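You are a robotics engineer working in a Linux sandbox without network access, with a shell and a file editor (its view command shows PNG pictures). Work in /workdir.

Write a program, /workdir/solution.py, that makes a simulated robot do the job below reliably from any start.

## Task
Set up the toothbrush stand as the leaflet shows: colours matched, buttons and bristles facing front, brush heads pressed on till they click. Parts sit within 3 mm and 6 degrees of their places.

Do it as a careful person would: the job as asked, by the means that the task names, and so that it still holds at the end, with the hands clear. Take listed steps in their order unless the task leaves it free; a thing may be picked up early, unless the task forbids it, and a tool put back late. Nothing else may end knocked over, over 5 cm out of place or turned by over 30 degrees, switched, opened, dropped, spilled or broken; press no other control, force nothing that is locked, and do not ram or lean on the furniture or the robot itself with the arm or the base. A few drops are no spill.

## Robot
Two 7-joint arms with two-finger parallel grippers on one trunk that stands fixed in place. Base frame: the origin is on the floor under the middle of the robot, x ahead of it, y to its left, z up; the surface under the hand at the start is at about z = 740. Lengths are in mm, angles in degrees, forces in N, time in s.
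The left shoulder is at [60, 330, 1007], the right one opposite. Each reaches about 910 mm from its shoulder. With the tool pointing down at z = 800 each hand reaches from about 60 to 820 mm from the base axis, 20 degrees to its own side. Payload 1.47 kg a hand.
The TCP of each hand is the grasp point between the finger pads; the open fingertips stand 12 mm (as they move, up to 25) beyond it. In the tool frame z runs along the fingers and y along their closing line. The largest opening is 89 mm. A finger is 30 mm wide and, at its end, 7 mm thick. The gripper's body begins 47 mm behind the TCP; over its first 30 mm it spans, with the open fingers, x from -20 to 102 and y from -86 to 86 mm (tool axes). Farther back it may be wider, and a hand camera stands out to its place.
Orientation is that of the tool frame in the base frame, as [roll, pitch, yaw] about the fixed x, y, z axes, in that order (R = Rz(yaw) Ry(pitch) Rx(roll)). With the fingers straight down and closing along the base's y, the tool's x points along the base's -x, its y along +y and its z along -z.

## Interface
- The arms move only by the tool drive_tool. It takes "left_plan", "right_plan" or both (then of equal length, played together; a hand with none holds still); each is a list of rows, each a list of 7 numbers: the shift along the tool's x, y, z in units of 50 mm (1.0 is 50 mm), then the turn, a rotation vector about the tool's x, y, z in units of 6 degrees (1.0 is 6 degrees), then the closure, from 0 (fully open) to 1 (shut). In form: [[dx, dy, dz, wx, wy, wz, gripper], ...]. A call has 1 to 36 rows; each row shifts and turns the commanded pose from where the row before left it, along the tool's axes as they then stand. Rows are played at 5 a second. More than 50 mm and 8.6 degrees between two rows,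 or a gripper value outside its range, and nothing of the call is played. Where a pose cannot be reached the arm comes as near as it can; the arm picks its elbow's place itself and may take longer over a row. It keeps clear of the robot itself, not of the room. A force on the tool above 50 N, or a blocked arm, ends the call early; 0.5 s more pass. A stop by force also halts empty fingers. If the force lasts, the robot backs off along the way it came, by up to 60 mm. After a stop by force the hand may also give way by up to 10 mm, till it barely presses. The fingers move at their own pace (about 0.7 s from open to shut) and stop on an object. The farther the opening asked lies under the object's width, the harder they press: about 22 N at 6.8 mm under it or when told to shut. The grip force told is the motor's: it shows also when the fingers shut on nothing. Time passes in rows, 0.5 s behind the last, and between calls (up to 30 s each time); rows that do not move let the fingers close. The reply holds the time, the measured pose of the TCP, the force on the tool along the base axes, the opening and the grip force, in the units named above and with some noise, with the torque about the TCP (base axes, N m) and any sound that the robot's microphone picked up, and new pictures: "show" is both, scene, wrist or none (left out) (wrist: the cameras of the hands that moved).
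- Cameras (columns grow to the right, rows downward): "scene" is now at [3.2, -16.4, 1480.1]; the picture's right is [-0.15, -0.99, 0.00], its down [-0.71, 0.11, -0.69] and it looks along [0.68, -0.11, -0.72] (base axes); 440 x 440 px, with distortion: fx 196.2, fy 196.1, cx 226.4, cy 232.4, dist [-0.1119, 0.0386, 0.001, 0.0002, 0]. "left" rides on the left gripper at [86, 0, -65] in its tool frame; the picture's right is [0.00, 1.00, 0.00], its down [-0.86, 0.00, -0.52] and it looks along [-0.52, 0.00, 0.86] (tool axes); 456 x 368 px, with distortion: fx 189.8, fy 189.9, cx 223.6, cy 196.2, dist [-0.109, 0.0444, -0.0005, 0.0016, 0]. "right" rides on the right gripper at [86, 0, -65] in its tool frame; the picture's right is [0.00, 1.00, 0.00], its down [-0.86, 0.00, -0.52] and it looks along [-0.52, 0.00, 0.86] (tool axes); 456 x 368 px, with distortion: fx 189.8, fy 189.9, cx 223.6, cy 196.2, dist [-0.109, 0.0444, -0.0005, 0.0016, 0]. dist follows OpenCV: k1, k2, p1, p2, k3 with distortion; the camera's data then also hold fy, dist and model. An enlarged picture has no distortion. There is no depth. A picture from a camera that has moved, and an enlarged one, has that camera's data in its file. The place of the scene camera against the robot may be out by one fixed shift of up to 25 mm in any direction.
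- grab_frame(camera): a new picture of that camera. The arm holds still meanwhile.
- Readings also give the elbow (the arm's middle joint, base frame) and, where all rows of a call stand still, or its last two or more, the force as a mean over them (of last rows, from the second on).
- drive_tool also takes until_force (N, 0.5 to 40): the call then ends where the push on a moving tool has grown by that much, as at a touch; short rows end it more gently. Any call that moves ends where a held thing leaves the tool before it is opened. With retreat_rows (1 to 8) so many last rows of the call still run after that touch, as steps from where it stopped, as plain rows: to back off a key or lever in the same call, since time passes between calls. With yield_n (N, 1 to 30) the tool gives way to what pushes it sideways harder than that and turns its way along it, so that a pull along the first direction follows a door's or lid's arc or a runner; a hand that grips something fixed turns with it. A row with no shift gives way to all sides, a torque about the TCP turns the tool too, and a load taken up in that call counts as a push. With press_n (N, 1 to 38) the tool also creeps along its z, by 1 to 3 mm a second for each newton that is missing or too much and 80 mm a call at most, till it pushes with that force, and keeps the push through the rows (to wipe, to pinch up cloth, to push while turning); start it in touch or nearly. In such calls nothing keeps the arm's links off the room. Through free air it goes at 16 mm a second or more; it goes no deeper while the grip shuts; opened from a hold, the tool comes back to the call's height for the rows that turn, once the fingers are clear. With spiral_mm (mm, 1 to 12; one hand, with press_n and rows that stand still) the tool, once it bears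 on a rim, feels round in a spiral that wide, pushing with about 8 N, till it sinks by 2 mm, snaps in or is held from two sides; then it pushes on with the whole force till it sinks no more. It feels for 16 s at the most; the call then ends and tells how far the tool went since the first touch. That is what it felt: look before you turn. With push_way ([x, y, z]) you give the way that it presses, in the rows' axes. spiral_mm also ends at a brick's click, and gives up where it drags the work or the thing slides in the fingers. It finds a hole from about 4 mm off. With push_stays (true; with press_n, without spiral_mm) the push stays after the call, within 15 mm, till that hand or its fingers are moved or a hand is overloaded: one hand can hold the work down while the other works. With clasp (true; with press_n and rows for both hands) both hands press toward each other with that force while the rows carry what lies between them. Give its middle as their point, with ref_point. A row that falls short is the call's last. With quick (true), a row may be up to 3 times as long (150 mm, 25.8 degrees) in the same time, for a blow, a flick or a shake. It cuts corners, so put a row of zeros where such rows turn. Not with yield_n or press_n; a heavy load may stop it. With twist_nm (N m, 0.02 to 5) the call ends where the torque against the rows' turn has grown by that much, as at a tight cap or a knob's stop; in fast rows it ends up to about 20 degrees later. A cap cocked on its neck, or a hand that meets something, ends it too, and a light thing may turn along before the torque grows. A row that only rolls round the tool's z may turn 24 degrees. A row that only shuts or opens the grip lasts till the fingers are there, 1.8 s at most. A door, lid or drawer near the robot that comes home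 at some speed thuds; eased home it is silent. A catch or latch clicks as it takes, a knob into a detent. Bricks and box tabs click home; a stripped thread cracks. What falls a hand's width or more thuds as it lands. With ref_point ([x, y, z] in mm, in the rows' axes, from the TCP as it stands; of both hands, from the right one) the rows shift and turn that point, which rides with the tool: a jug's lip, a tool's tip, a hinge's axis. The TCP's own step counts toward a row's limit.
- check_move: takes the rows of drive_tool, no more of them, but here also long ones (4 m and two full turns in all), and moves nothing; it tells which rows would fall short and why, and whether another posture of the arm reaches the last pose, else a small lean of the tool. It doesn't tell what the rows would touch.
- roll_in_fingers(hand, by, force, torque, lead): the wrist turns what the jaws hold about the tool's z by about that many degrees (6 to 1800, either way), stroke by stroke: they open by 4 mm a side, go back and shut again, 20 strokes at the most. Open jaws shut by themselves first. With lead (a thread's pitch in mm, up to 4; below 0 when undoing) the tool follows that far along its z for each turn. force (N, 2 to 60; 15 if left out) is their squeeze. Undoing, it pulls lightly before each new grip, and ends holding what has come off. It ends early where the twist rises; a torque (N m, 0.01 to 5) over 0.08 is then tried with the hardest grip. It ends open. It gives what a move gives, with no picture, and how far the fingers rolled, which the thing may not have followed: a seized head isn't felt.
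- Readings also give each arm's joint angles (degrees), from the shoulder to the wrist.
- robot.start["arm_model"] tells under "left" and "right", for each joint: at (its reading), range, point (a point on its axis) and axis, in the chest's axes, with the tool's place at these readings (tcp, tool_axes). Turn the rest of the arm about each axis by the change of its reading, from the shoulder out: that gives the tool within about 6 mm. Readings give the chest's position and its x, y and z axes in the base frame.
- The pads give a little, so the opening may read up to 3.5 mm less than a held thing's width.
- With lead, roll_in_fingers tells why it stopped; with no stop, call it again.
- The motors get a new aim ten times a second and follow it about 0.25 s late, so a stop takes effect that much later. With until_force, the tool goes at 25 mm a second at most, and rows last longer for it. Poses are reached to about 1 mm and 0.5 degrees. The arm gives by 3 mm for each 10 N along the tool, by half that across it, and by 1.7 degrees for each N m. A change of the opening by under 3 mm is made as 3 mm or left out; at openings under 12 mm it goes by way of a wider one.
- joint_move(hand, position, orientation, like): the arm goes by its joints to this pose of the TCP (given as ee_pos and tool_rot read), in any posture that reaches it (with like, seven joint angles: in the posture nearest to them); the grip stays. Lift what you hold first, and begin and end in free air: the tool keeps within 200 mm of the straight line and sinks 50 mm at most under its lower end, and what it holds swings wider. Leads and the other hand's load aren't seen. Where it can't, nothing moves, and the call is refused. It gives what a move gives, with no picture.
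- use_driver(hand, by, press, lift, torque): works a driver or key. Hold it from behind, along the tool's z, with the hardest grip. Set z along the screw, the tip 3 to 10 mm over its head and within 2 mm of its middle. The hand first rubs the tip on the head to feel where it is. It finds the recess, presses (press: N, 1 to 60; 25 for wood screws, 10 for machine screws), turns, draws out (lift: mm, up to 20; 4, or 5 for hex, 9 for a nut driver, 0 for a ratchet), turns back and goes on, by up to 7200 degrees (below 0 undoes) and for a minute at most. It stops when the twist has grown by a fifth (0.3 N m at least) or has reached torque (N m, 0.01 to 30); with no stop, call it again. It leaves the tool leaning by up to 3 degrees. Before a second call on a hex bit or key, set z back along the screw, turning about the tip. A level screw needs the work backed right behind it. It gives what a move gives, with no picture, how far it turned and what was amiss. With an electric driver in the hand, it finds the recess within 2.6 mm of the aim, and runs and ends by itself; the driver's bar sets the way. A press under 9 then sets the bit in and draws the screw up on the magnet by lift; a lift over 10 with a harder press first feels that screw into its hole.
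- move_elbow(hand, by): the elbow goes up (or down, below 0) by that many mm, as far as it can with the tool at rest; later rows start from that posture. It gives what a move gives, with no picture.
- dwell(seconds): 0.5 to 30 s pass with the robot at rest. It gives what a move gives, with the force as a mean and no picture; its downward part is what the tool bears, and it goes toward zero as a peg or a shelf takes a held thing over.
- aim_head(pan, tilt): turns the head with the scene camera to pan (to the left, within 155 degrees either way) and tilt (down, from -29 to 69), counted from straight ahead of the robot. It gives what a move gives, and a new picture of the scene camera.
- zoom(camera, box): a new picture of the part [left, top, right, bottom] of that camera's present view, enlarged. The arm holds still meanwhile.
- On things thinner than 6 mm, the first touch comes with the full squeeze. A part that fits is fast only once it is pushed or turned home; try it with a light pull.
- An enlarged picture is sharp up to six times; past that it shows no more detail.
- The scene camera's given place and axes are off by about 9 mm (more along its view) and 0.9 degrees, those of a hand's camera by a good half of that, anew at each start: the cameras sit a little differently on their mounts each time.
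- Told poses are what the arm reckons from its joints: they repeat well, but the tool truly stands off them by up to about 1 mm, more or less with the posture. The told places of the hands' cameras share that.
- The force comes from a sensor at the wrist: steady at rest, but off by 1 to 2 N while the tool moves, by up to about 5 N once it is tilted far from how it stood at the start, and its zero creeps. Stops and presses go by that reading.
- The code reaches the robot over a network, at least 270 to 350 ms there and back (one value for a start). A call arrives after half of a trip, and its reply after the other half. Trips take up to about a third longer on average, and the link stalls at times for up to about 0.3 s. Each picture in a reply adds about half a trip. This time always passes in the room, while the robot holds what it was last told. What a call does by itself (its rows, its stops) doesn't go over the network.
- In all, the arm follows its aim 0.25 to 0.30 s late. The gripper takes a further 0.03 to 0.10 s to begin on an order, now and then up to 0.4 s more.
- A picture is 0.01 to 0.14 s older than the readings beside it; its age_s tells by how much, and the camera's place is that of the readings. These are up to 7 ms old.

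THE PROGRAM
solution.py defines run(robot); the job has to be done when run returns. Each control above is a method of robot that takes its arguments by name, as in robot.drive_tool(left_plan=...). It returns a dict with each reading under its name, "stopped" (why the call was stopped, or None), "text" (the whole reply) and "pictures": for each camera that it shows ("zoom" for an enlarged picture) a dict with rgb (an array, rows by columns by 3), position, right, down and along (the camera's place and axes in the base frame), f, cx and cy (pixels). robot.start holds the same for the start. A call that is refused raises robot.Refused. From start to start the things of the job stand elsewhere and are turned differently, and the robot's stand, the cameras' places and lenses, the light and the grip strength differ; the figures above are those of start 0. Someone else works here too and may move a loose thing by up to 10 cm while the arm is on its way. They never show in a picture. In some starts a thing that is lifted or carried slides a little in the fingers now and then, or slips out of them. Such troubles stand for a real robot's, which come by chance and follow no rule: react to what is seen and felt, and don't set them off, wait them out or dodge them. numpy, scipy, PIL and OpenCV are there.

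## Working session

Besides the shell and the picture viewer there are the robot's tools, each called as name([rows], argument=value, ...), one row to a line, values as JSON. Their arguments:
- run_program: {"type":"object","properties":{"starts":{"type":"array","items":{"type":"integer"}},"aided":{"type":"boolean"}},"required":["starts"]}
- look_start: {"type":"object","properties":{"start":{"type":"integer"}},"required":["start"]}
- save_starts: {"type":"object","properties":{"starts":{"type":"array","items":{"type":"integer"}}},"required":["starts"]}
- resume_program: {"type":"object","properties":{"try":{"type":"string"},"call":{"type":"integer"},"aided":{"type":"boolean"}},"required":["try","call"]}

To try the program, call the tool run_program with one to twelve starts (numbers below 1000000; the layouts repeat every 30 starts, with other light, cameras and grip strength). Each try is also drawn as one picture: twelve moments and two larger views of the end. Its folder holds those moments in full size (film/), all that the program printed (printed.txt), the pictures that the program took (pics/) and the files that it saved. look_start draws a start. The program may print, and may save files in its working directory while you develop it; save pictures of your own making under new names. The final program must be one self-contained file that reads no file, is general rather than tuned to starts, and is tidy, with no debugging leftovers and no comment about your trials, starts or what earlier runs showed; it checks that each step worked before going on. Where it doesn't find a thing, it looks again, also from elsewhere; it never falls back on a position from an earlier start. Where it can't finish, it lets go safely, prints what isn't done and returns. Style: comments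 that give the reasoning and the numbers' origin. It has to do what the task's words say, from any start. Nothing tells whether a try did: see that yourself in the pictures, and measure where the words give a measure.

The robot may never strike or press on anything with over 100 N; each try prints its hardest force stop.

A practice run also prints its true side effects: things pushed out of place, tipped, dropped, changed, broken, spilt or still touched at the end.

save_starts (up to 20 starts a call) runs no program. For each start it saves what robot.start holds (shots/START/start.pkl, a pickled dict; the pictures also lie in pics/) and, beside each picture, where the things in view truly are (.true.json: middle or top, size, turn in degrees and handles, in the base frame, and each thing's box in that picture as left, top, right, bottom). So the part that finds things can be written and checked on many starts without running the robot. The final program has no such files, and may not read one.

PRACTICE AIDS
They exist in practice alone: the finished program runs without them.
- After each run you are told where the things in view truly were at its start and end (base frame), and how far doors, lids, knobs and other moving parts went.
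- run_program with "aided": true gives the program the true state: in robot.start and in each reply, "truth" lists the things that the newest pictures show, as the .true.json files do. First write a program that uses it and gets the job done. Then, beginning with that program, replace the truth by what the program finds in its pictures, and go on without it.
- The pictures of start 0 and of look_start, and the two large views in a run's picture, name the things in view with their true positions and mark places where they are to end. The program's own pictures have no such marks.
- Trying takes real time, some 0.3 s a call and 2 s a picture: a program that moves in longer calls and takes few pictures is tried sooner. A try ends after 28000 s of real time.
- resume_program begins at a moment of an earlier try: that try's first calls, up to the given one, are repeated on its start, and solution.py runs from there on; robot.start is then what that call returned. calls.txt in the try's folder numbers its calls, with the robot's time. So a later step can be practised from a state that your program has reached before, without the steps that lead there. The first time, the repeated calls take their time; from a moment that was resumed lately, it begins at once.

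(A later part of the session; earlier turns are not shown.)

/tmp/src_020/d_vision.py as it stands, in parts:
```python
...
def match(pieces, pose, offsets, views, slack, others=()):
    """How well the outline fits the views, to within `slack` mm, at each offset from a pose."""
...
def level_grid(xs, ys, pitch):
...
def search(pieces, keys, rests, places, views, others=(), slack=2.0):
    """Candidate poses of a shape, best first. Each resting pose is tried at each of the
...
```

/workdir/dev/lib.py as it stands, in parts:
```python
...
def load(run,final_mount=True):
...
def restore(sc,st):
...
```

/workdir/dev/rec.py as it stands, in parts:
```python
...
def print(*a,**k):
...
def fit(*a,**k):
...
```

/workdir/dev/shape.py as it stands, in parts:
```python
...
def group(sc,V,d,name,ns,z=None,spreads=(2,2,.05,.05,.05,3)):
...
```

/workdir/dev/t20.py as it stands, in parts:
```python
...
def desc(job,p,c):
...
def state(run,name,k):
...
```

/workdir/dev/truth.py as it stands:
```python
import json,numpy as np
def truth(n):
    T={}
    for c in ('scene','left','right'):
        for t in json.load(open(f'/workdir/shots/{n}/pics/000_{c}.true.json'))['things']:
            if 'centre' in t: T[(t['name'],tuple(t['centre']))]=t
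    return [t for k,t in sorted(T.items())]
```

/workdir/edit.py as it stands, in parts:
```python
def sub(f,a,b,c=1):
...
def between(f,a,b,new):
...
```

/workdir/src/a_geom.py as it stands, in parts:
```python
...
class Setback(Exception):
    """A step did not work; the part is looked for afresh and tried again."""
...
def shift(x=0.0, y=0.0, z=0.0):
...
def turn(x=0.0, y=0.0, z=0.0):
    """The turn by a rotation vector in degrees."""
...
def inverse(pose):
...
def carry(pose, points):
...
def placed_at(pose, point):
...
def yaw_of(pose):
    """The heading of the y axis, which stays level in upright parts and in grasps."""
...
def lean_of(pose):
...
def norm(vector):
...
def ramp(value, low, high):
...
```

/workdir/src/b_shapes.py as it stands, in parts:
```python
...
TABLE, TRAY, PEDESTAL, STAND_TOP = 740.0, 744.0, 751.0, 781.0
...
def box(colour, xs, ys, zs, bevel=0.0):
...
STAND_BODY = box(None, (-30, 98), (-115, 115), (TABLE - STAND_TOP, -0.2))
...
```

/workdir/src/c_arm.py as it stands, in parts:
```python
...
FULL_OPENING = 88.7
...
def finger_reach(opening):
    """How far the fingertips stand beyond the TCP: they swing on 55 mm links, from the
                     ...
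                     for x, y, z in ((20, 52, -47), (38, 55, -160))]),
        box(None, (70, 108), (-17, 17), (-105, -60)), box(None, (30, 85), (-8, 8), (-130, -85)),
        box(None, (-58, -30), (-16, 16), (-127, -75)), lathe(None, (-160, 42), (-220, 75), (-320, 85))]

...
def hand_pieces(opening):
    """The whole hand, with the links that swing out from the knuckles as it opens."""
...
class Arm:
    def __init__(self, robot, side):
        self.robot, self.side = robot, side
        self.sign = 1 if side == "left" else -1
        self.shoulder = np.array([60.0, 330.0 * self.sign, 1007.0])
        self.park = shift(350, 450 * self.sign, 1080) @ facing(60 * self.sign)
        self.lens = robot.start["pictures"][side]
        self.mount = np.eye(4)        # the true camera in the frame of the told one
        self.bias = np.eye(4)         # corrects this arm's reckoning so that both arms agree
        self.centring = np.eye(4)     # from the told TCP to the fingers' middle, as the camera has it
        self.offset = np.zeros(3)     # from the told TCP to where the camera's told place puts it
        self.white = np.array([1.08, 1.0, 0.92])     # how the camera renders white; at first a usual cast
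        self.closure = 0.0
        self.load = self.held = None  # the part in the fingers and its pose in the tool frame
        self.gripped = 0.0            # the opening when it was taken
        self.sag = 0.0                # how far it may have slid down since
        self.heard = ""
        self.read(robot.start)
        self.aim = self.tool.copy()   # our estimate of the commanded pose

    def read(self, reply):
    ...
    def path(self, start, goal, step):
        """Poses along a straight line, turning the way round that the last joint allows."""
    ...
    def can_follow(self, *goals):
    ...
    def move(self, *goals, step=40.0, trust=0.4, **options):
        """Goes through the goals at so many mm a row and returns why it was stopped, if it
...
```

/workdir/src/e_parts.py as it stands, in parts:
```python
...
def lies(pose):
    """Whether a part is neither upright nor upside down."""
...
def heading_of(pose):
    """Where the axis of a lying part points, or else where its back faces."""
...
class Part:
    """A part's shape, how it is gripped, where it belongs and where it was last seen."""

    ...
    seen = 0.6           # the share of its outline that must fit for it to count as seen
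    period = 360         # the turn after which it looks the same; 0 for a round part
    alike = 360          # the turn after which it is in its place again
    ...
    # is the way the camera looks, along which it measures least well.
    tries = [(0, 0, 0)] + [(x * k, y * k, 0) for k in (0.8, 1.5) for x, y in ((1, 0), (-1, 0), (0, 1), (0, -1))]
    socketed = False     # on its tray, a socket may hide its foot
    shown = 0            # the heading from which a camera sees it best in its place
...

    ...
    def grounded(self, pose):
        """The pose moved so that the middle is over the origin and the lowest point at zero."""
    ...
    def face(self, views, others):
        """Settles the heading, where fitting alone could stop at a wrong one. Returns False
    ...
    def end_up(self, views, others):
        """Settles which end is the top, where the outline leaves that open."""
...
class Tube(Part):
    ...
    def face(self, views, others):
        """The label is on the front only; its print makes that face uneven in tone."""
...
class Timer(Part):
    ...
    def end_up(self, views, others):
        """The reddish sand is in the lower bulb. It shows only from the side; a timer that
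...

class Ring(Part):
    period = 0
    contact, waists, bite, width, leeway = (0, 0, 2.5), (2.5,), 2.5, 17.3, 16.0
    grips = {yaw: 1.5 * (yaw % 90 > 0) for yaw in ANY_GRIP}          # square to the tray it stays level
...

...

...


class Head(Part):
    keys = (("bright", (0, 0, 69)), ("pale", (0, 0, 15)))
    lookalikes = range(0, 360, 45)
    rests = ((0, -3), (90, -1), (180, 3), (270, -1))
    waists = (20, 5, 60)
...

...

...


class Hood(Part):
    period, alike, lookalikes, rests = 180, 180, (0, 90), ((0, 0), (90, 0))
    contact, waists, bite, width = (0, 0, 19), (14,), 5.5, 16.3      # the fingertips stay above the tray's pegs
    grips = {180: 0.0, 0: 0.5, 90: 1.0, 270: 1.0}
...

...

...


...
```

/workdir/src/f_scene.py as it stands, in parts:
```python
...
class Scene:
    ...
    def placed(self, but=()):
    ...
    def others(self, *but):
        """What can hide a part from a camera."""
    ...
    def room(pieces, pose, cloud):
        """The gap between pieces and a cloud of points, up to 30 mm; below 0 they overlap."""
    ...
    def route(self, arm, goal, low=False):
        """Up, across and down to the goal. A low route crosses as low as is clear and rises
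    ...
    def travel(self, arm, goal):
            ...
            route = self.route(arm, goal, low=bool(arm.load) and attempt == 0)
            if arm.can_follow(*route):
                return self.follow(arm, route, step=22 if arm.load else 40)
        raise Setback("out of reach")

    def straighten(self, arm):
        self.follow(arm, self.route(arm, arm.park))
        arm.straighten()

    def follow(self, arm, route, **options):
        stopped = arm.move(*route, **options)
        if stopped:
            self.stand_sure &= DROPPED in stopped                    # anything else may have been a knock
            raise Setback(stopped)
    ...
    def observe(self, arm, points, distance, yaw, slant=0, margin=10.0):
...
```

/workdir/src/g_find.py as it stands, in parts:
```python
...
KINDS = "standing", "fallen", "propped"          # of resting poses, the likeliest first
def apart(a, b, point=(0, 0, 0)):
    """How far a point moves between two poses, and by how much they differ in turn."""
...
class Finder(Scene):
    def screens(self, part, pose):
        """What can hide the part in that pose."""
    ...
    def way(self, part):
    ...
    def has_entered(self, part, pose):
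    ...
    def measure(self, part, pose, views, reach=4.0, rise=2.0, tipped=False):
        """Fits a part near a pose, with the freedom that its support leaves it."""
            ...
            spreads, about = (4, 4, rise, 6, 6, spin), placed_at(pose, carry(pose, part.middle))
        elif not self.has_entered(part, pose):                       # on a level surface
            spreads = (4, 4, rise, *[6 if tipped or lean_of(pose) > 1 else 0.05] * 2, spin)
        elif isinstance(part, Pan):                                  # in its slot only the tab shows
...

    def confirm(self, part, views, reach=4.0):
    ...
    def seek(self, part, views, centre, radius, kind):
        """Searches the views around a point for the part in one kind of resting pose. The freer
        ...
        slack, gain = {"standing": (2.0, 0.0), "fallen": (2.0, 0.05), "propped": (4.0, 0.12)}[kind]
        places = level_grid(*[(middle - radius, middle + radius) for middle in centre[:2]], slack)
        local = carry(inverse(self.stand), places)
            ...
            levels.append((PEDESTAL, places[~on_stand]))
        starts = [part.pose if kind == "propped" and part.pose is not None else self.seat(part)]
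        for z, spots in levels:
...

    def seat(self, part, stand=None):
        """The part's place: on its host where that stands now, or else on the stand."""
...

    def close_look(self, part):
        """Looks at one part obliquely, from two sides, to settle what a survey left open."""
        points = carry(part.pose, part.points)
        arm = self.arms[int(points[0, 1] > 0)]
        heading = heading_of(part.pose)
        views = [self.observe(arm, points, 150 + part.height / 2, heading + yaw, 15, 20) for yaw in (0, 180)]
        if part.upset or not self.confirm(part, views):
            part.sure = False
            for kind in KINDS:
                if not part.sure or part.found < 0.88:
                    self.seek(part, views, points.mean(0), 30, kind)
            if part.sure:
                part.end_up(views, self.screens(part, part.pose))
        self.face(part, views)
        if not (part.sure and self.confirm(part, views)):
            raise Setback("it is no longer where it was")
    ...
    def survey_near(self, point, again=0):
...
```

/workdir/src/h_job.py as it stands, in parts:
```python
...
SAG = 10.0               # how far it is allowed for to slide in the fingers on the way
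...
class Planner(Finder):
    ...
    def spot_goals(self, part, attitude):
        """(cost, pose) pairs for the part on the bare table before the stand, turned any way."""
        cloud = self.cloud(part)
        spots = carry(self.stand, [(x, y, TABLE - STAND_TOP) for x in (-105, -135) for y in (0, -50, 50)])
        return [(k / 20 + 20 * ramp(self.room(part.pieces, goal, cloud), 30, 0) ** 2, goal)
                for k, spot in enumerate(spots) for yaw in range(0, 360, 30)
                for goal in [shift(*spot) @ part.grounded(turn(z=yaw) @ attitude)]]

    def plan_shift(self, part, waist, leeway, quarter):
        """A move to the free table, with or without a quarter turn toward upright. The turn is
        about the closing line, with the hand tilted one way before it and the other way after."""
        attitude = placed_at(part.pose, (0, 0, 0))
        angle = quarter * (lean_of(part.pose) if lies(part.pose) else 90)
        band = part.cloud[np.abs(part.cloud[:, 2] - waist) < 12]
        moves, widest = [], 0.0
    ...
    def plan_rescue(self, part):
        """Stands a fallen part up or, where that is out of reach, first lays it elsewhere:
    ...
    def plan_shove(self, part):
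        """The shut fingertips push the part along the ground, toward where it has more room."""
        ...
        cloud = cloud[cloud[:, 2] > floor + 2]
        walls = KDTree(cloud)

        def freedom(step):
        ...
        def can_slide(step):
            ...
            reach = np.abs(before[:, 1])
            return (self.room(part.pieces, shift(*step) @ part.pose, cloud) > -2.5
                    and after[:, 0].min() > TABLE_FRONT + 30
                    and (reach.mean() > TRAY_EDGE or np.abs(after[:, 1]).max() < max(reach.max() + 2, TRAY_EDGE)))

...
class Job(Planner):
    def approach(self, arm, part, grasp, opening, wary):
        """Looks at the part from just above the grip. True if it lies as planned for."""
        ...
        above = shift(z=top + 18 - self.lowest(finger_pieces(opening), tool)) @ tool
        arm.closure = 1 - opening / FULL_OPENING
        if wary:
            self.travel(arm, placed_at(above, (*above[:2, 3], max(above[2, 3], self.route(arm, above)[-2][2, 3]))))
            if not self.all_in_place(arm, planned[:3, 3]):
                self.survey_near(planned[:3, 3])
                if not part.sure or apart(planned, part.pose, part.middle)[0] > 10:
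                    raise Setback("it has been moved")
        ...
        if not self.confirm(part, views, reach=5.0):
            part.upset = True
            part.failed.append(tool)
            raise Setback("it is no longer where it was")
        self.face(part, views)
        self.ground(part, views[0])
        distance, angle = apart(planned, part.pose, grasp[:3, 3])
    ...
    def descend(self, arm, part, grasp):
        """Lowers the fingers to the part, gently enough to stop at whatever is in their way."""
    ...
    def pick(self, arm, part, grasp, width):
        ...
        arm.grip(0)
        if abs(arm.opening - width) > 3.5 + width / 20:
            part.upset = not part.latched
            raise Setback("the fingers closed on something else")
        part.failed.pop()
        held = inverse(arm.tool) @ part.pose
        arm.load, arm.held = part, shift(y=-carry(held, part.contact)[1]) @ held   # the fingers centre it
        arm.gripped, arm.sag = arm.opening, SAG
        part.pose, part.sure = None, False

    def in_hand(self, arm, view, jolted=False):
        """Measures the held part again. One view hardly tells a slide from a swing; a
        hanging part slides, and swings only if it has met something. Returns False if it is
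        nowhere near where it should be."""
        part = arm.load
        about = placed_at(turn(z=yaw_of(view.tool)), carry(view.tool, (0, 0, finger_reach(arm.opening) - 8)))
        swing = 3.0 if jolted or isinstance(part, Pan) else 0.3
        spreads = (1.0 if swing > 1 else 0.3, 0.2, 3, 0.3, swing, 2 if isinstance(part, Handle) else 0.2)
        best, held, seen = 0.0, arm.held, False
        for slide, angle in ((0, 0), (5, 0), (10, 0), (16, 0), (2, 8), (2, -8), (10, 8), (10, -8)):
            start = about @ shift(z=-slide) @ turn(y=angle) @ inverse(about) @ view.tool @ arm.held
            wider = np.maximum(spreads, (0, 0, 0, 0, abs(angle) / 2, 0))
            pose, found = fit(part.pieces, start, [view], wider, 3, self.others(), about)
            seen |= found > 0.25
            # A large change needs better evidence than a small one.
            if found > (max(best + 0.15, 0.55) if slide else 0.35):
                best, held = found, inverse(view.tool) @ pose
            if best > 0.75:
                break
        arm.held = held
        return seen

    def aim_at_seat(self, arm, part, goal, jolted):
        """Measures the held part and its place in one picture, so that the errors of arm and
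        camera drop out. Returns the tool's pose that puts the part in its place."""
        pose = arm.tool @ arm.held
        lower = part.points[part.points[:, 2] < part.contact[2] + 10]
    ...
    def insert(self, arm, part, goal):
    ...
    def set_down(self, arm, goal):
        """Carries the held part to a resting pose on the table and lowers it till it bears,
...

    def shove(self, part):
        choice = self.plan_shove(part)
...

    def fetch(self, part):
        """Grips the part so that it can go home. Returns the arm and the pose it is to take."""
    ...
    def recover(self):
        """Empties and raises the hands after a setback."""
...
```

```bash
cd /workdir/dev; export OMP_NUM_THREADS=1; cat plansim.py | head -40; cat > t24.py <<'E'
from t20 import *
for run,name,k,who in (('023_start8',"blue handle's",1,12),('023_start13',"blue handle's",1,12),('023_start30','blue name',1,9),('023_start30','blue name',2,9)):
    job=state(run,name,k); p=job.parts[who]; print(run,p.name,np.round(carry(inverse(job.stand)@p.pose,[(0,0,0),(0,0,p.height)])).tolist(),'lean',lean_of(p.pose),'stand',job.stand[:2,3])
    t=time.time(); print(' rescue',desc(job,p,job.plan_rescue(p)),'%.1f'%(time.time()-t))
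    t=time.time(); print(' shove',desc(job,p,job.plan_shove(p)),'%.1f'%(time.time()-t))
E
python3 t24.py; D='^\s*# \d+ t [\d.]+ (drive|joint) . \d+  \[[^\]]*\] F \[[^\]]*\] w [\d.]+\s*$|> (at_home|confirm|ground|in_hand|all_in|plan|seek|push_home|insert|aim_at|pick|release|approach)|< (all_in|approach True|push_home|at_home|plan )|^\s*fit|drive . 2. .uf3'; python3 lg.py 023_start13 'DEV DROP blue handle.s' 30 "$D" | cut -c1-200
```

```text
from lib import *
KIND={'Pan':'drip pan','Tube':'paste tube','Timer':'sand timer','Beaker':'beaker','Handle':'toothbrush handle','Ring':'name ring','Head':'brush head','Hood':'bristle hood'}
def setup(n):
    job=Job(FakeRobot(n)); T=truth(n)
    hs=sorted([t for t in T if 'toothbrush handle' in t['name']],key=lambda t:t['centre'][1])
    job.stand=shift(round((hs[1]['centre'][0]-(0 if n<3 else 88.6-0)-(98 if n<3 else 0)-26.4)/50)*50+26.4,round((hs[1]['centre'][1]-255)/50)*50-35.6,781)
    used=set()
    for p in job.parts:
        ts=sorted([t for t in T if KIND[type(p).__name__] in t['name'] and id(t) not in used],key=lambda t:t['centre'][1])
        t=ts[0]; used.add(id(t))
        R=turn(z=t['yaw']+90); c=np.array(t['centre'])-carry(R,p.middle)
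        p.pose=placed_at(R,c); p.sure=p.faced=True
    for a in job.arms: a.can_follow=lambda *g:True; a.joints[2]=0; a.tool=a.aim=a.park.copy()
    job.make_way=lambda arm:None
    return job
if __name__=='__main__':
  for n in map(int,sys.argv[1].split(',')):
    job=setup(n); out=[]
    for p in job.parts:
        c=job.plan_home(p)
        if c is None: out.append(p.name+' NONE')
        else:
            arm,g,goal=c; pick=p.pose@g; place=goal@g
            tilt=180-lean_of(pick); tilt*=np.sign(pick[2,0])*-1 if tilt>1 else 1
            out.append('%s:%s y%d/%d t%d s%d/%d r%d/%d'%(p.name[0]+p.name.split()[-1][:4],arm.side[0],yaw_of(pick),yaw_of(place),round(tilt),arm.stretch(placed_at(pick,(*pick[:2,3],945))),arm.stretch(shift(z=35)@place),arm.roll(pick),arm.roll(place)))
            if len(sys.argv)>2:
                arm.aim=pick; arm.load=p; arm.held=inverse(g); arm.opening=p.width; p.sure=False; t0=time.time()
                r=job.route(arm,shift(*-(p.travel+GAP)*job.way(p))@place,low=True)
                out[-1]=out[-1].split()[0]+' %.1fs '%(time.time()-t0)+'>'.join('%d,%d,%d'%(*(q[:2,3]-job.stand[:2,3]),job.lowest(p.pieces,q@arm.held)-740) for q in r[:-1])+'\n'
                arm.load=None; p.sure=True; arm.aim=arm.park
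            p.pose=goal
        p.done=True
    print(n,job.stand[:2,3],' | '.join(out))
023_start8 blue handle's brush head [[92.0, 133.0, -24.0], [95.0, 61.0, -29.0]] lean 94.11012976199056 stand [474.14  14.41]
 rescue NONE 1.3
 shove NONE 0.0
023_start13 blue handle's brush head [[92.0, 46.0, -5.0], [99.0, 117.0, -14.0]] lean 97.43404399708676 stand [526.7  -33.57]
 rescue NONE 1.2
 shove NONE 8.6
023_start30 blue name ring [[55.0, 118.0, -34.0], [55.0, 123.0, -34.0]] lean 90.61021236946259 stand [577.63 -33.87]
 rescue left grasp z20 yaw 94 tilt 54 goal [-105.   -0.  -38.] lean 0 [18. 12.] 0.5
 shove left grasp z19 yaw -90 tilt 30 goal [125. 120. -34.] lean 91 [] 23.3
023_start30 blue name ring [[56.0, 120.0, -32.0], [56.0, 115.0, -32.0]] lean 91.64691262984293 stand [577.63 -33.87]
 rescue NONE 0.5
 shove NONE 24.8
DEV DROP blue head row 17 of 20
PRINT blue head: the held thing left the tool
> recover
> find blue head
> survey 0.36 71.89 0
view 105 call 503
view 106 call 506
view 107 call 509
< confirm True yaw -0.8 f0.61 mine-true [1.08 1.74 -0.52] dyaw -0.8 tilt 0
< seek None yaw 0.3 f0.00 mine-true [4.95 1.23 21.81] dyaw -2.7 tilt 7 cpu 2.7
< seek None yaw 100.0 f0.61 mine-true [100.36 9.59 -170.31] dyaw 97.0 tilt 7 cpu 42.1
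< survey None cpu 45.1
< find None cpu 45.1
> close_look blue head
view 108 call 512
view 109 call 515
< seek None yaw 100.0 f0.00 mine-true [100.36 9.59 -170.31] dyaw 97.0 tilt 7
< seek None yaw 100.0 f0.00 mine-true [100.36 9.59 -170.31] dyaw 97.0 tilt 7 cpu 2.5
< seek None yaw 171.0 f0.74 mine-true [99.61 11.39 -177.4 ] dyaw 168.0 tilt 7 cpu 1.9
< confirm True yaw -139.5 f0.76 mine-true [99.92 11.38 -176.9 ] dyaw -142.5 tilt 7
< close_look None cpu 5.1
> rescue blue head
> shove blue head
< shove RAISED Setback('it lies where the fingers have no room')
< rescue RAISED Setback('it lies where the fingers have no room')
PRINT blue head: it lies where the fingers have no room
> recover
> rescue blue head
> shove blue head
< shove RAISED Setback('it lies where the fingers have no room')
```

```bash
cd /workdir; python3 - <<'E'
import glob,re
for f in sorted(glob.glob('runs/0[12]*/log.txt')):
    L=open(f).read().split('\n'); run=f.split('/')[1]
    if int(run[:3])<14: continue
    for i,l in enumerate(L):
        if 'PRINT' in l and ('left the tool' in l or 'has slid' in l):
            if any('DEV DROP' in x for x in L[max(0,i-8):i]): continue
            prev=[x for x in L[max(0,i-25):i] if re.match(r'\s*# \d+ t',x)]
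            print(run,l.strip()[6:50],'|',' <- '.join(re.sub(r'\s+',' ',re.sub(r'F \[[^\]]*\]|# \d+ t [\d.]+ drive','',x)).strip()[:75] for x in prev[:-3:-1]))
E
```

```text
019_start0 green hood: the held thing left the tool | l 22 [ 524.7 -105. 1014.3] w 0.0 stopped in row 20 (left hand): the held th <- l 2 [528.7 340.5 782.1] w 16.3
019_start10 blue handle: the held thing left the tool | l 9 [573.6 102.3 907.4] w 0.0 stopped in row 5 (left hand): the held thing  <- l 2 [614.3 205.5 859.3] w 26.0
019_start5 drip pan: the held thing left the tool | r 10 [395.7 -76.3 794.6] w 0.0 stopped in row 6 (right hand): the held thin <- r 2 [ 386.1 -238.9 771.7] w 18.0
019_start5 green handle: the held thing left the tool | l 23 [579.4 436.1 943.6] w 0.0 stopped in row 5 (left hand): the held thing <- l 2 [615. 435.7 860.2] w 25.7
019_start7 pink handle: the held thing left the tool | l 17 [536. 324.5 943.8] w 0.0 stopped in row 4 (left hand): the held thing  <- l 2 [564.4 324.1 859.9] w 26.0
020_start12 blue handle: the held thing left the tool | l 13 [390.4 40.2 916.1] w 0.0 stopped in row 6 (left hand): the held thing  <- l 2 [341.7 15.6 855. ] w 26.0 stops so far: 1, the hardest at 61 N
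022_start5 pink handle: the held thing left the tool | l 23 [475.4 193.1 843.6] w 0.0 stopped in row 5 (left hand): the held thing <- l 2 [475.2 193.2 772.8] w 25.7
023_start11 paste tube: the held thing left the tool | l 27 [319.3 98.7 911.2] w 0.0 stopped in row 5 (left hand): the held thing  <- l 2 [319.8 66.7 850.9] w 13.3
023_start11 green hood: the held thing left the tool | r 21 [290.8 65.1 859.5] w 0.0 stopped in row 19 (right hand): the held thin <- r 2 [ 421.6 -4.6 1021.7] w 16.6
023_start6 blue name ring: the held thing left the tool | l 23 [525.2 136.2 955.2] w 0.0 heard: thud, thud <- l 2 [376.8 297.4 769.5] w 21.3
```

```bash
cd /workdir/dev; D='^\s*# \d+ t [\d.]+ (drive|joint) . ([3-9]|\d\d)  \[[^\]]*\] F \[[^\]]*\] w [\d.]+\s*$|> (at_home|confirm|ground|in_hand|all_in|plan|seek|push_home|insert|aim_at|pick|release|approach|recover|rescue)|< (all_in|approach True|push_home|at_home|plan |seek|rescue|pick R)|^\s*fit|drive . 2. .uf3|view'; python3 lg.py 023_start30 'install blue name' 48 "$D" 1 | cut -c1-170; python3 lg.py 023_start30 'DEV DROP blue name' 14 "$D" | cut -c1-170
```

```text
> install blue name ring
> close_look blue name ring
< confirm True yaw 93.9 f0.94 mine-true [0.42 2.13 0.96] dyaw 179.9 tilt 90
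< plan_shift (left,[-20.44 -0. 25.92 -155.09 -0. -91.36],[472.63 -34.1 740.02 -0. 0. 33.91],18.40,12)
< confirm True yaw 94.9 f0.92 mine-true [0.71 1.89 0.63] dyaw -179.1 tilt 90
< ground None yaw 95.3 f0.92 mine-true [0.71 1.89 0.63] dyaw -178.7 tilt 90
# 670 t 1188.5 drive l 1 [630.1 110.4 801.7] F [-0.2 0.6 0.5] w 30.4
# 671 t 1191.0 drive l 8 {uf4} [630.1 109.7 770.2] F [-0.3 0.4 0.5] w 30.4
# 672 t 1192.7 drive l 2 [630.5 110.1 771.3] F [-0.1 1.4 3. ] w 0.0
PRINT blue name ring: the fingers closed on something else
# 673 t 1194.0 drive l 12 [630. 109.9 798.7] F [-0.6 0.6 0.2] w 0.0 stopped in row 3 (left hand): the held thing left the tool
> close_look blue name ring
< confirm True yaw 98.1 f0.97 mine-true [0.7 3.24 2.14] dyaw -179.9 tilt 90
< plan_shift (left,[-18.32 0.03 29.68 0.1 143. -0.03],[472.63 -34.1 740.02 0. 0. 38.14],18.40,12)
< confirm True yaw 98.1 f0.85 mine-true [0.5 1.12 2.26] dyaw -179.9 tilt 90
< ground None yaw 97.9 f0.85 mine-true [0.51 1.11 2.06] dyaw 179.9 tilt 90
# 686 t 1225.8 drive l 1 [629.5 111.9 799.7] F [-0.4 1. 1.4] w 30.8
# 687 t 1228.3 drive l 8 {uf4} [629.6 111.2 769.4] F [-0.3 1.2 1.3] w 30.8
# 688 t 1230.2 drive l 2 [629.7 111.2 769.8] F [-0.3 0.8 1.5] w 0.0
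PRINT blue name ring: the fingers closed on something else
> close_look blue name ring
> straighten left
# 691 t 1241.6 joint l 0 [350. 449.5 1079.5] F [-0.3 -0.3 -0.1] w 0.0
< confirm True yaw 98.0 f0.99 mine-true [0.97 2.94 1.54] dyaw 180.0 tilt 90
< plan_shift (left,[-20.52 0.02 25.92 155.06 -0.09 91.34],[472.63 -34.1 740.02 0. -0. 38.02],18.40,12)
< confirm True yaw 98.4 f0.90 mine-true [0.99 2.37 0.81] dyaw -179.6 tilt 90
< ground None yaw 98.6 f0.90 mine-true [0.99 2.37 0.81] dyaw -179.4 tilt 90
# 703 t 1261.5 drive l 1 [629.7 108.6 803. ] F [-0.2 0.6 0.3] w 30.8
# 704 t 1264.2 drive l 9 {uf4} [630.1 107.9 770.4] F [-0.4 0.8 0.5] w 30.8
# 705 t 1266.0 drive l 2 [630.6 108.3 772.3] F [-0.5 1.4 3.2] w 0.0
PRINT blue name ring: the fingers closed on something else
# 706 t 1267.4 drive l 12 [629.5 108.6 803.6] F [-0.5 0.4 0.3] w 0.0 stopped in row 3 (left hand): the held thing left the tool
> close_look blue name ring
< confirm True yaw 90.3 f0.99 mine-true [0.37 2.01 1.19] dyaw -179.7 tilt 90
< plan_shift (left,[-18.32 0. 29.68 0. 143. -0. ],[472.63 -34.1 740.02 0. 0. 30.34],18.40,12)
< confirm True yaw 90.3 f0.80 mine-true [-0.29 0.64 0.85] dyaw -179.7 tilt 90
< ground None yaw 90.4 f0.80 mine-true [-0.29 0.63 0.67] dyaw -179.6 tilt 90
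# 720 t 1300.0 drive l 1 [632.8 110.3 799.1] F [-0.5 0.8 1.2] w 30.8
# 721 t 1302.4 drive l 8 {uf4} [633.2 110.1 767.1] F [-0.4 0.7 1.3] w 30.8
# 722 t 1303.9 drive l 2 [633. 110.1 767. ] F [-0.1 0.7 1.4] w 0.0
PRINT blue name ring: the fingers closed on something else
> close_look blue name ring
< confirm True yaw -90.0 f0.98 mine-true [0.45 1.62 1.23] dyaw -0.0 tilt 90
> shove blue name ring
# 734 t 1347.8 drive l 1 [648.8 122.7 802.1] F [-0.1 0.6 0.2] w 0.0
# 735 t 1350.2 drive l 7 {uf4} [648.8 122.3 776.5] F [-0.3 0.6 0.5] w 0.0
# 736 t 1352.8 drive l 9 {uf4} [630.9 105. 776.6] F [0.3 1.5 0.5] w 0.0
< shove None cpu 23.3
DEV DROP blue name ring row 16 of 20
# 286 t 507.1 drive l 23 [574.8 37.2 967.1] F [-0.9 -0.1 -0.1] w 0.0 heard: thud
PRINT blue name ring: the held thing left the tool
# 287 t 508.6 drive l 2 [574.8 37.2 967. ] F [-0.7 -0.1 -0.1] w 16.1
> find blue name ring
> survey -0.76 72.37 0
< confirm True yaw -2.2 f0.66 mine-true [1.45 0.94 0.99] dyaw -3.2 tilt 0
< confirm True yaw 11.7 f0.88 mine-true [0.6 0.52 0.07] dyaw -179.3 tilt 0
> close_look blue name ring
< confirm True yaw 24.3 f0.65 mine-true [-42.91 -43.35 39.09] dyaw 110.3 tilt 90
> shove blue name ring
< shove RAISED Setback('the arm fell short')
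PRINT blue name ring: the arm fell short
> look_at_stand right
```

```bash
cd /workdir; python3 - <<'E'
import glob,re,collections,numpy as np
R=collections.defaultdict(list)
for f in sorted(glob.glob('runs/02*/log.txt')+glob.glob('runs/019*/log.txt')):
    L=open(f).read().split('\n'); run=f.split('/')[1]
    for i,l in enumerate(L):
        m=re.match(r'(\s*)> close_look (.*)',l)
        if not m: continue
        ind=len(m.group(1)); last=None; sought=False
        for x in L[i+1:]:
            if len(x)-len(x.lstrip())<=ind: break
            if '< confirm' in x: last=x
            sought|='seek' in x
        if last and sought:
            g=re.search(r'pose \[([^\]]*)\].* f([\d.]+) mine-true \[([^\]]*)\] dyaw \S+ tilt (\d+)',last)
            if not g: continue
            p=np.array(g.group(1).split(),float); e=np.linalg.norm(np.array(g.group(3).split(),float))
            from scipy.spatial.transform import Rotation as Ro
            lean=np.degrees(np.arccos(Ro.from_rotvec(p[3:],degrees=True).as_matrix()[2,2]))
            R[m.group(2).split()[-1]].append((float(g.group(2)),round(e),round(lean),int(g.group(4)),run[1:3]+'_'+run[9:]))
for k,v in R.items():
    print(k,'good',sorted(x[0] for x in v if x[1]<=4 and abs(x[2]-x[3])<15))
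    print('   bad',sorted(x for x in v if not(x[1]<=4 and abs(x[2]-x[3])<15)))
E
```

```text
handle good [0.65, 0.66, 0.67, 0.67, 0.68, 0.69, 0.69, 0.69, 0.69, 0.69, 0.7, 0.7, 0.7, 0.7, 0.71, 0.71, 0.71, 0.74, 0.75, 0.75, 0.75, 0.75, 0.77, 0.85, 0.89, 0.9, 0.92, 0.92]
   bad [(0.61, 6, 0, 0, '20_12')]
ring good [0.76, 0.84, 0.89, 0.91, 0.94, 0.96, 0.96, 0.97, 0.97, 0.97, 0.98, 0.98, 0.99, 0.99]
   bad [(0.65, 72, 81, 90, '23_30'), (0.78, 2, 0, 180, '20_1'), (0.79, 2, 0, 180, '20_0'), (0.79, 2, 0, 180, '20_1'), (0.8, 2, 0, 180, '20_0'), (0.85, 1, 0, 180, '23_4'), (0.91, 100, 87, 0, '23_42')]
tube good [0.79, 0.81, 0.81, 0.82, 0.83, 0.84, 0.85, 0.87, 0.88]
   bad []
beaker good [0.79, 1.0, 1.0]
   bad []
hood good [0.82, 0.86, 0.87, 0.89, 0.9, 0.91, 0.91, 0.94, 0.96, 0.99, 1.0, 1.0, 1.0, 1.0]
   bad [(0.9, 2, 0, 90, '23_11')]
pan good [0.77, 0.78, 0.8, 0.82, 0.84, 0.85, 0.86, 0.91]
   bad []
timer good [0.71, 0.72, 0.73, 0.89, 0.9]
   bad []
head good [0.87, 0.88, 0.9, 0.92, 0.92, 0.92, 0.92, 0.92, 0.96]
   bad [(0.66, 217, 94, 7, '23_8'), (0.76, 203, 97, 7, '23_13')]
```

```bash
cd /workdir; rm -rf /tmp/src_023; cp -r src /tmp/src_023; cat edit.py; cat > /tmp/e1.py <<'E'
import sys; sys.path.insert(0,'/workdir')
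from edit import *
H='src/h_job.py'; G='src/g_find.py'; P='src/e_parts.py'; A='src/c_arm.py'; S='src/f_scene.py'
between(H,"    def in_hand(","    def aim_at_seat(",'''    def in_hand(self, arm, view, jolted=False):
        """Measures the held part again. One view hardly tells a slide from a swing; a
        hanging part slides, never upward, and swings only if it has met something. Returns
        False if it is nowhere near where it should be."""
        part, taken = arm.load, view.tool @ arm.taken
        about = placed_at(turn(z=yaw_of(view.tool)), carry(view.tool, (0, 0, finger_reach(arm.opening) - 8)))
        swing = 3.0 if jolted or isinstance(part, Pan) else 0.3
        spreads = (1.0 if swing > 1 else 0.3, 0.2, 3, 0.3, swing, 2 if isinstance(part, Handle) else 0.2)
        best, seen = 0.0, False
        guesses = [(0, 0, 3), (0, 0, 1.2), (5, 0, 3), (10, 0, 3), (16, 0, 3), *itertools.product((2, 10), (8, -8), [3])]
        for slide, angle, reach in guesses:
            start = about @ shift(z=-slide) @ turn(y=angle) @ inverse(about) @ taken
            wider = np.maximum(spreads, (0, 0, 0, 0, abs(angle) / 2, 0))
            pose, found = fit(part.pieces, start, [view], wider, reach, self.others(), about)
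            if (carry(pose, part.contact) - carry(taken, part.contact))[2] > 2 and swing < 1:
                continue
            seen |= found > 0.25
            # A large change needs better evidence than a small one.
            gain = 0.3 if angle and swing < 1 else 0.15
            if found > (max(best + gain, 0.55) if slide else max(best + 0.1, 0.35)):
                best, arm.held = found, inverse(view.tool) @ pose
            if best > 0.75:
                break
        return seen

''')
sub(H,'''        arm.gripped, arm.sag = arm.opening, SAG
        part.pose, part.sure = None, False''','''        arm.taken, arm.gripped, arm.sag = arm.held, arm.opening, SAG
        part.pose, part.sure = None, False''')
sub(A,'''        self.gripped = 0.0            # the opening when it was taken
''','''        self.taken = None             # that pose when it was taken
        self.gripped = 0.0            # the opening then
''')
sub(H,'''        if abs(arm.opening - width) > 3.5 + width / 20:
''','''        # The pads give by up to 3.5 mm. Too wide, they have a rim between them as well.
        if not -3.5 - width / 20 < arm.opening - width < 2.2 + width / 30:
''')
sub(P,"(14,), 5.5, 16.3 ","(14,), 5.5, 17.6 ")
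sub(P,'''    tries = [(0, 0, 0)] + [(x * k, y * k, 0) for k in (0.8, 1.5) for x, y in ((1, 0), (-1, 0), (0, 1), (0, -1))]
''','''    tries = [(0, 0, 0)] + [(side * x, side * y, 0) for x, y in ((0.8, 0), (0, 0.8), (1.2, 1), (1.2, -1), (1.8, 0), (0, 1.6))
                           for side in (1, -1)]
''')
sub(P,'''    period = 360         # the turn''','''    seen_fallen = 0.6    # the same where it may lie anyhow, so that more things resemble it
    period = 360         # the turn''')
sub(P,'''class Ring(Part):
    period = 0
''','''class Ring(Part):
    period, seen_fallen = 0, 0.72
''')
sub(P,'''    lookalikes = range(0, 360, 45)
''','''    lookalikes, seen_fallen = range(0, 360, 45), 0.75
''')
sub(P,'''    period, alike, lookalikes, rests = 180, 180, (0, 90), ((0, 0), (90, 0))
''','''    period, alike, lookalikes = 180, 180, (0, 90)
    rests, seen_fallen = ((0, 0), (90, 0)), 0.72
''')
between(G,"        starts = [part.pose if kind","    def seat(",'''        starts = [self.seat(part)]
        if kind == "propped":                    # where it was, or caught at the mouth of its seat
            starts = [shift(z=part.travel / 2) @ starts[0]] + [part.pose] * (part.pose is not None)
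        for z, spots in levels:
            rests = [shift(z=z) @ rest for rest in getattr(part, kind)()]
            if len(spots) and rests:
                ranked = search(part.pieces, part.keys, rests, spots, views, self.screens(part, rests[0]), slack)
                starts += [pose for pose in ranked[:40] if self.is_free(part, pose, 2 * slack)][:count]
        best = part.found + gain if part.sure else part.seen if kind == "standing" else part.seen_fallen
        for start in starts:
            if kind == "propped":
                start = self.measure(part, start, views, reach=3 * slack, rise=slack, tipped=True)[0]
            pose, found = self.measure(part, start, views)
            if found > best and self.is_free(part, pose, 3):
                best = part.found = found
                part.pose, part.sure, part.faced = pose, True, False

    def is_free(self, part, pose, slack):
        """Whether neither the stand nor another part is known to take up that room."""
        body = carry(pose, part.cloud)
        local = carry(inverse(self.stand), body.mean(0))
        in_a_hole = lean_of(pose) < 45 and part.socketed and local[2] > 0
        if not (in_a_hole or isinstance(part, Pan)) and self.room([STAND_BODY], self.stand, body) < -slack:
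            return False
        return all(self.room(other.pieces, other.pose, body.mean(0, keepdims=True)) > 0
                   for other in self.placed((part, part.host, part.base)))

''')
sub(G,'''        places = level_grid(*[(middle''','''        count = int(2 * slack) if radius > 100 else 10
        places = level_grid(*[(middle''')
sub(G,'''        elif not self.has_entered(part, pose):                       # on a level surface
''','''        elif lean_of(pose) > 5 or not self.has_entered(part, pose):  # on a level surface, or caught askew
''')
between(G,"    def close_look(","        self.face(part, views)\n        if not (part.sure and",'''    def close_look(self, part):
        """Looks at one part obliquely, from either end, to settle what a survey left open. If it
        may have fallen, a third view from the side tells its height from its length."""
        points = carry(part.pose, part.points)
        arm = self.arms[int(points[0, 1] > 0)]
        views = [self.observe(arm, points, 150 + part.height / 2, heading_of(part.pose) + yaw, 15, 20)
                 for yaw in ((0, 90, 180) if part.upset else (0, 180))]
        if part.upset or not self.confirm(part, views):
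            part.sure = False
            for kind in KINDS:
                if not part.sure or part.found < 0.95:
                    self.seek(part, views, points.mean(0), 30, kind)
            if part.sure:
                part.end_up(views, self.screens(part, part.pose))
''')
sub(H,'''        """(cost, pose) pairs for the part on the bare table before the stand, turned any way."""
        cloud = self.cloud(part)
        spots = carry(self.stand, [(x, y, TABLE - STAND_TOP) for x in (-105, -135) for y in (0, -50, 50)])
        return [(k / 20 + 20 * ramp(self.room(part.pieces, goal, cloud), 30, 0) ** 2, goal)
                for k, spot in enumerate(spots) for yaw in range(0, 360, 30)
                for goal in [shift(*spot) @ part.grounded(turn(z=yaw) @ attitude)]]
''','''        """(cost, pose) pairs for the part on the bare table before the stand, turned any way.
        A hand that stands a part up leans toward its top, so that should point away from the stand."""
        cloud = self.cloud(part)
        spots = carry(self.stand, [(x, y, TABLE - STAND_TOP) for x in (-105, -135) for y in (0, -50, 50)])
        goals = []
        for (k, spot), yaw in itertools.product(enumerate(spots), range(0, 360, 30)):
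            goal = shift(*spot) @ part.grounded(turn(z=yaw) @ attitude)
            cost = k / 20 + 20 * ramp(self.room(part.pieces, goal, cloud), 30, 0) ** 2
            cost += 3 * lies(goal) * ramp(goal[:3, 2] @ self.stand[:3, 0], -0.7, 0.3)
            if part.pose is None or max(apart(goal, part.pose, part.middle)) > 25:       # else nothing is gained
                goals.append((cost, goal))
        return goals
''')
sub(H,'''            return (self.room(part.pieces, shift(*step) @ part.pose, cloud) > -2.5
                    and after''','''            return (self.room(part.pieces, shift(*step) @ part.pose, cloud) > -2.5
                    and self.room([STAND_BODY], self.stand, body + step) > min(sunk, 0) - 1
                    and after''')
sub(H,'''        walls = KDTree(cloud)
''','''        walls, sunk = KDTree(cloud), self.room([STAND_BODY], self.stand, body)
''')
sub(A,'''        box(None, (70, 108), (-17, 17), (-105, -60)), box(None, (30, 85), (-8, 8), (-130, -85)),
        box(None, (-58, -30), (-16, 16), (-127, -75)),''','''        box(None, (70, 112), (-18, 18), (-105, -60)), box(None, (30, 85), (-8, 8), (-130, -85)),
        box(None, (-61, -30), (-19, 19), (-127, -73)),''')
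sub(S,'''            if arm.can_follow(*route):
                return self.follow(arm, route, step=22 if arm.load else 40)
        raise Setback("out of reach")
''','''            if arm.can_follow(*route):
                break
        else:
            raise Setback("out of reach")
        # Where the hand has little room on its way down, it feels its way.
        hand, cloud = hand_pieces(round(arm.opening)), self.cloud(arm.load)
        descent = arm.path(route[-2], goal, 15.0)
        loose = list(itertools.takewhile(lambda pose: self.room(hand, pose, cloud) > 6, descent))
        self.follow(arm, route[:-1] + loose[-1:], step=22 if arm.load else 40)
        if len(loose) < len(descent):
            self.follow(arm, [goal], step=5, until_force=6)
''')
# a grip counts as failed until the part is in the fingers
sub(H,'''        arm.closure = 1 - opening / FULL_OPENING
        if wary:''','''        arm.closure = 1 - opening / FULL_OPENING
        part.failed.append(tool)                 # until it has worked
        if wary:''')
sub(H,'''                self.survey_near(planned[:3, 3])
                if not part.sure''','''                part.failed.pop()
                self.survey_near(planned[:3, 3])
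                if not part.sure''')
sub(H,'''            part.upset = True
            part.failed.append(tool)
            raise Setback("it is no longer where it was")
        self.face(part, views)''','''            part.upset = True
            raise Setback("it is no longer where it was")
        part.failed.pop()
        self.face(part, views)''')
between(H,"    def shove(","    def fetch(",'''    def shove(self, part, arm, grasp, goal):
        arm.closure = 1.0
        self.travel(arm, shift(z=30) @ part.pose @ grasp)
        self.descend(arm, part, grasp)
        self.stand_sure = not arm.move(goal @ grasp, step=3, until_force=4)
        part.pose, part.upset = placed_at(part.pose, (arm.tool @ inverse(grasp))[:3, 3]), True
        self.recover()

    def rescue(self, part):
        """Brings a fallen or hemmed-in part a step nearer to standing free on the table. It is
        shoved to another spot where no grip is found, and after every two grips that failed."""
        for _ in range(4):
            choice = self.plan_rescue(part)
            if choice is None or len(part.failed) % 3 == 2:
                push = self.plan_shove(part)
                if push:
                    return self.shove(part, *push)
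            if choice is None:
                part.upset = True
                raise Setback("it lies where the fingers have no room")
            arm, grasp, goal, width, leeway = choice
            if self.approach(arm, part, grasp, width + leeway, wary=False):
                break
        self.pick(arm, part, grasp, width)
        self.set_down(arm, goal)

''')
E
python3 /tmp/e1.py; ls shots; cd dev; export OMP_NUM_THREADS=1; time python3 plansim.py 0,1,2,3,4,5,6,7,8,9,10,11,12,13,14 > /tmp/ps_new.txt; grep -c NONE /tmp/ps_new.txt; head -c 1500 /tmp/ps_new.txt
```

```text
def sub(f,a,b,c=1):
    f='/workdir/'+f; s=open(f).read(); assert a in s,(f,a); open(f,'w').write(s.replace(a,b,c))
def between(f,a,b,new):
    f='/workdir/'+f; s=open(f).read(); i=s.index(a); j=s.index(b,i) if b else len(s); open(f,'w').write(s[:i]+new+s[j:])
0
1
10
11
12
13
14
2
3
4
5
6
7
8
9
0
0 [576.4 -35.6] dpan:r y180/180 t0 s359/478 r180/212 | ptube:r y-144/-90 t-16 s471/595 r144/119 | stime:r y-129/-105 t-8 s453/575 r134/132 | bbeak:r y105/135 t0 s535/565 r248/247 | ghand:l y15/0 t8 s553/591 r30/41 | phand:l y126/150 t0 s572/577 r132/185 | bhand:l y61/30 t0 s568/540 r59/59 | gring:l y-179/149 t-8 s374/592 r203/190 | pring:l y-179/149 t0 s390/589 r190/185 | bring:l y90/59 t0 s384/552 r89/89 | ghead:l y-179/180 t-16 s449/590 r198/222 | phead:l y-179/180 t-8 s467/576 r188/216 | bhead:l y-179/180 t0 s500/571 r179/209 | ghood:l y10/0 t16 s427/594 r35/42 | phood:l y21/0 t8 s387/581 r32/36 | bhood:l y-179/180 t0 s439/577 r179/209
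1 [476.4 -35.6] dpan:r y-173/180 t0 s259/397 r170/218 | ptube:r y-117/89 t0 s386/557 r130/308 | stime:r y101/134 t0 s377/518 r259/258 | bbeak:r y126/165 t0 s425/477 r225/221 | ghand:l y29/10 t0 s493/550 r45/56 | phand:l y9/29 t0 s471/502 r17/71 | bhand:l y64/29 t0 s462/459 r63/65 | gring:l y95/74 t0 s332/562 r122/121 | pring:l y95/74 t0 s304/515 r110/116 | bring:l y-175/149 t0 s289/474 r185/185 | ghead:l y-175/180 t0 s431/581 r204/226 | phead:l y-175/180 t0 s407/536 r194/221 | bhead:l y-175/180 t0 s396/496 r184/215 | ghood:l y141/180 t0 s399/587 r162/226 | phood:l y124/180 t0 s357/542 r131/221 | bhood:l y-175/180 t0 s339/503 r184/215
2 [476.4 -35.6] dpan:r y-3/0 t0 s270/397 r6/38 | ptube:r y-131/-90 t0 s396/557 r142/128 | stime:r y-147/-105 t0 s364/518 r143/138 | bbeak:r y72/105 t0 s430/477 r279/281 | ghand:l y24/10 t0 s497/550 r40/56 | phan
real	0m27.609s
user	0m27.407s
sys	0m0.092s
```

```bash
cd /workdir/dev; export OMP_NUM_THREADS=1; cat > t25.py <<'E'
from lib import *
import re
NAMES={'pan':'drip pan','tube':'paste tube','timer':'sand timer','beaker':'beaker','handle':'toothbrush handle','ring':'name ring','head':'brush head','hood':'bristle hood'}
for run in sys.argv[1:]:
    sc,V,d=load(run); prev=None; out=[]
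    for n,(v,r) in enumerate(zip(V,d['views'])):
        a=r['state']['arms'][int(r['side']=='left')]
        if a[2] is None: prev=None; continue
        if prev==a[2]: continue
        prev=a[2]; restore(sc,r['state']); arm=v.arm; arm.taken=arm.held.copy(); part=arm.load
        nxt=d['views'][n+1]['state']['arms'][int(r['side']=='left')][3]
        seen=sc.in_hand(arm,v)
        new=v.tool@arm.held; tk=v.tool@arm.taken
        ts=[t for t in r['truth'] if NAMES[type(part).__name__.lower()] in t['name']]
        c=carry(new,part.middle); t=min(ts,key=lambda t:norm(t['centre']-c))
        ch=c-carry(tk,part.middle); foot=norm(new[:2,3]-tk[:2,3])
        if not seen or abs((c-t['centre'])[2])>1.8 or norm(ch)>1.8 or foot>1.5: out.append('  v%d %s seen %d change %s foot %.1f err %s tilt %s'%(n,part.name[-12:],seen,ch.round(1),foot,(c-t['centre']).round(1),t['tilt']))
    print(run); print('\n'.join(out))
E
python3 t25.py 023_start4 023_start30 023_start11 023_start7 023_start9 023_start42 023_start35 023_start13
```

```text
023_start4
  v32 paste tube seen 1 change [-0.1  0.  -2. ] foot 0.1 err [ 1.1 -2.4  1. ] tilt 0
  v97 s brush head seen 1 change [ 0.1  0.2 -2.5] foot 0.3 err [ 0.6 -1.1  0.5] tilt 0
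023_start30

023_start11
  v117 s brush head seen 1 change [0.1 0.  1.6] foot 0.2 err [-1.3  1.1 -2.6] tilt 0
  v132 green hood seen 1 change [-0.2  0.3 -1.3] foot 0.4 err [ 0.8 -1.6  2. ] tilt 90
  v162 green hood seen 1 change [-0.  -0.1 -6.4] foot 0.1 err [ 0.8  0.9 -6. ] tilt 95
023_start7

023_start9
  v76 ue name ring seen 1 change [0. 0. 0.] foot 0.0 err [ 1.7 -1.5 -2. ] tilt 1
023_start42

023_start35
  v25 paste tube seen 1 change [ 0.  -0.   1.9] foot 0.1 err [ 1.1 -0.9  2. ] tilt 0
  v54 blue handle seen 0 change [0. 0. 0.] foot 0.0 err [ -4.3 -10.5  24.5] tilt 17
  v63 blue handle seen 1 change [-0.1 -0.2  1.5] foot 0.3 err [0.2 2.7 2. ] tilt 1
023_start13
  v58 pink handle seen 1 change [ 0.   0.4 -0.6] foot 0.3 err [ 1.7 -0.3 -1.9] tilt 1
```

```bash
cd /workdir/dev; export OMP_NUM_THREADS=1; cat > t26.py <<'E'
from lib import *
NAMES={'pan':'drip pan','tube':'paste tube','timer':'sand timer','beaker':'beaker','handle':'toothbrush handle','ring':'name ring','head':'brush head','hood':'bristle hood'}
for run in sys.argv[1:]:
    sc,V,d=load(run); prev=None; out=[]
    for n,(v,r) in enumerate(zip(V,d['views'])):
        a=r['state']['arms'][int(r['side']=='left')]
        if a[2] is None: prev=None; continue
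        if prev==a[2]: continue
        prev=a[2]; restore(sc,r['state']); arm=v.arm; part=arm.load; tk=v.tool@arm.held
        about = placed_at(turn(z=yaw_of(v.tool)), carry(v.tool, (0, 0, finger_reach(arm.opening) - 8)))
        swing = 3.0 if isinstance(part, Pan) else 0.3
        spreads = (1.0 if swing > 1 else 0.3, 0.2, 3, 0.3, swing, 2 if isinstance(part, Handle) else 0.2)
        ts=[t for t in r['truth'] if NAMES[type(part).__name__.lower()] in t['name']]
        c=carry(tk,part.middle); t=min(ts,key=lambda t:norm(t['centre']-c)); res=[]
        for reach in (1.2,3):
            pose,f=fit(part.pieces,tk,[v],spreads,reach,sc.others(),about); res.append(((carry(pose,part.middle)-c)[2],f))
        if abs(res[0][0]-res[1][0])>0.7 or abs((t['centre']-c)[2])>2: print(run[2:],'v%d'%n,part.name[-12:],'true dz %.1f'%(t['centre']-c)[2],'tight %.1f f%.2f wide %.1f f%.2f'%(*res[0],*res[1]),'tilt',t['tilt'])
E
python3 t26.py $(cd ../runs; ls -d 023_* 020_*)
```

```text
0_start0 v33 beaker true dz -20.1 tight -3.5 f0.28 wide -3.6 f0.27 tilt 0
0_start0 v48 pink handle true dz -2.1 tight -0.1 f0.74 wide -0.1 f0.74 tilt 1
0_start1 v31 paste tube true dz -5.1 tight -0.6 f0.65 wide -0.5 f0.64 tilt 1
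0_start12 v36 drip pan true dz -2.3 tight -2.0 f0.65 wide -3.9 f0.80 tilt 8
0_start12 v53 paste tube true dz -20.8 tight 1.1 f0.14 wide 0.8 f0.12 tilt 41
0_start12 v76 paste tube true dz -5.6 tight -4.8 f0.64 wide -4.7 f0.64 tilt 0
0_start14 v66 ue name ring true dz 2.3 tight 2.5 f0.90 wide 2.5 f0.90 tilt 3
0_start3 v56 nk name ring true dz 2.3 tight 2.6 f0.92 wide 2.6 f0.92 tilt 1
0_start5 v25 paste tube true dz -4.5 tight -4.1 f0.57 wide -4.2 f0.57 tilt 0
3_start11 v117 s brush head true dz 4.2 tight 1.6 f0.85 wide 1.6 f0.85 tilt 0
3_start11 v132 green hood true dz -3.4 tight -1.3 f0.75 wide -1.3 f0.74 tilt 90
3_start35 v54 blue handle true dz -24.5 tight -1.6 f0.05 wide -1.7 f0.06 tilt 17
3_start4 v32 paste tube true dz -3.0 tight -2.0 f0.62 wide -2.0 f0.63 tilt 0
3_start4 v97 s brush head true dz -2.9 tight -2.5 f0.83 wide -2.5 f0.85 tilt 0
3_start42 v55 pink handle true dz -2.1 tight -0.8 f0.87 wide -0.9 f0.86 tilt 85
3_start8 v32 paste tube true dz -23.7 tight 3.0 f0.07 wide 2.7 f0.06 tilt 11
3_start9 v76 ue name ring true dz 2.0 tight 2.5 f0.86 wide 2.5 f0.86 tilt 1
```

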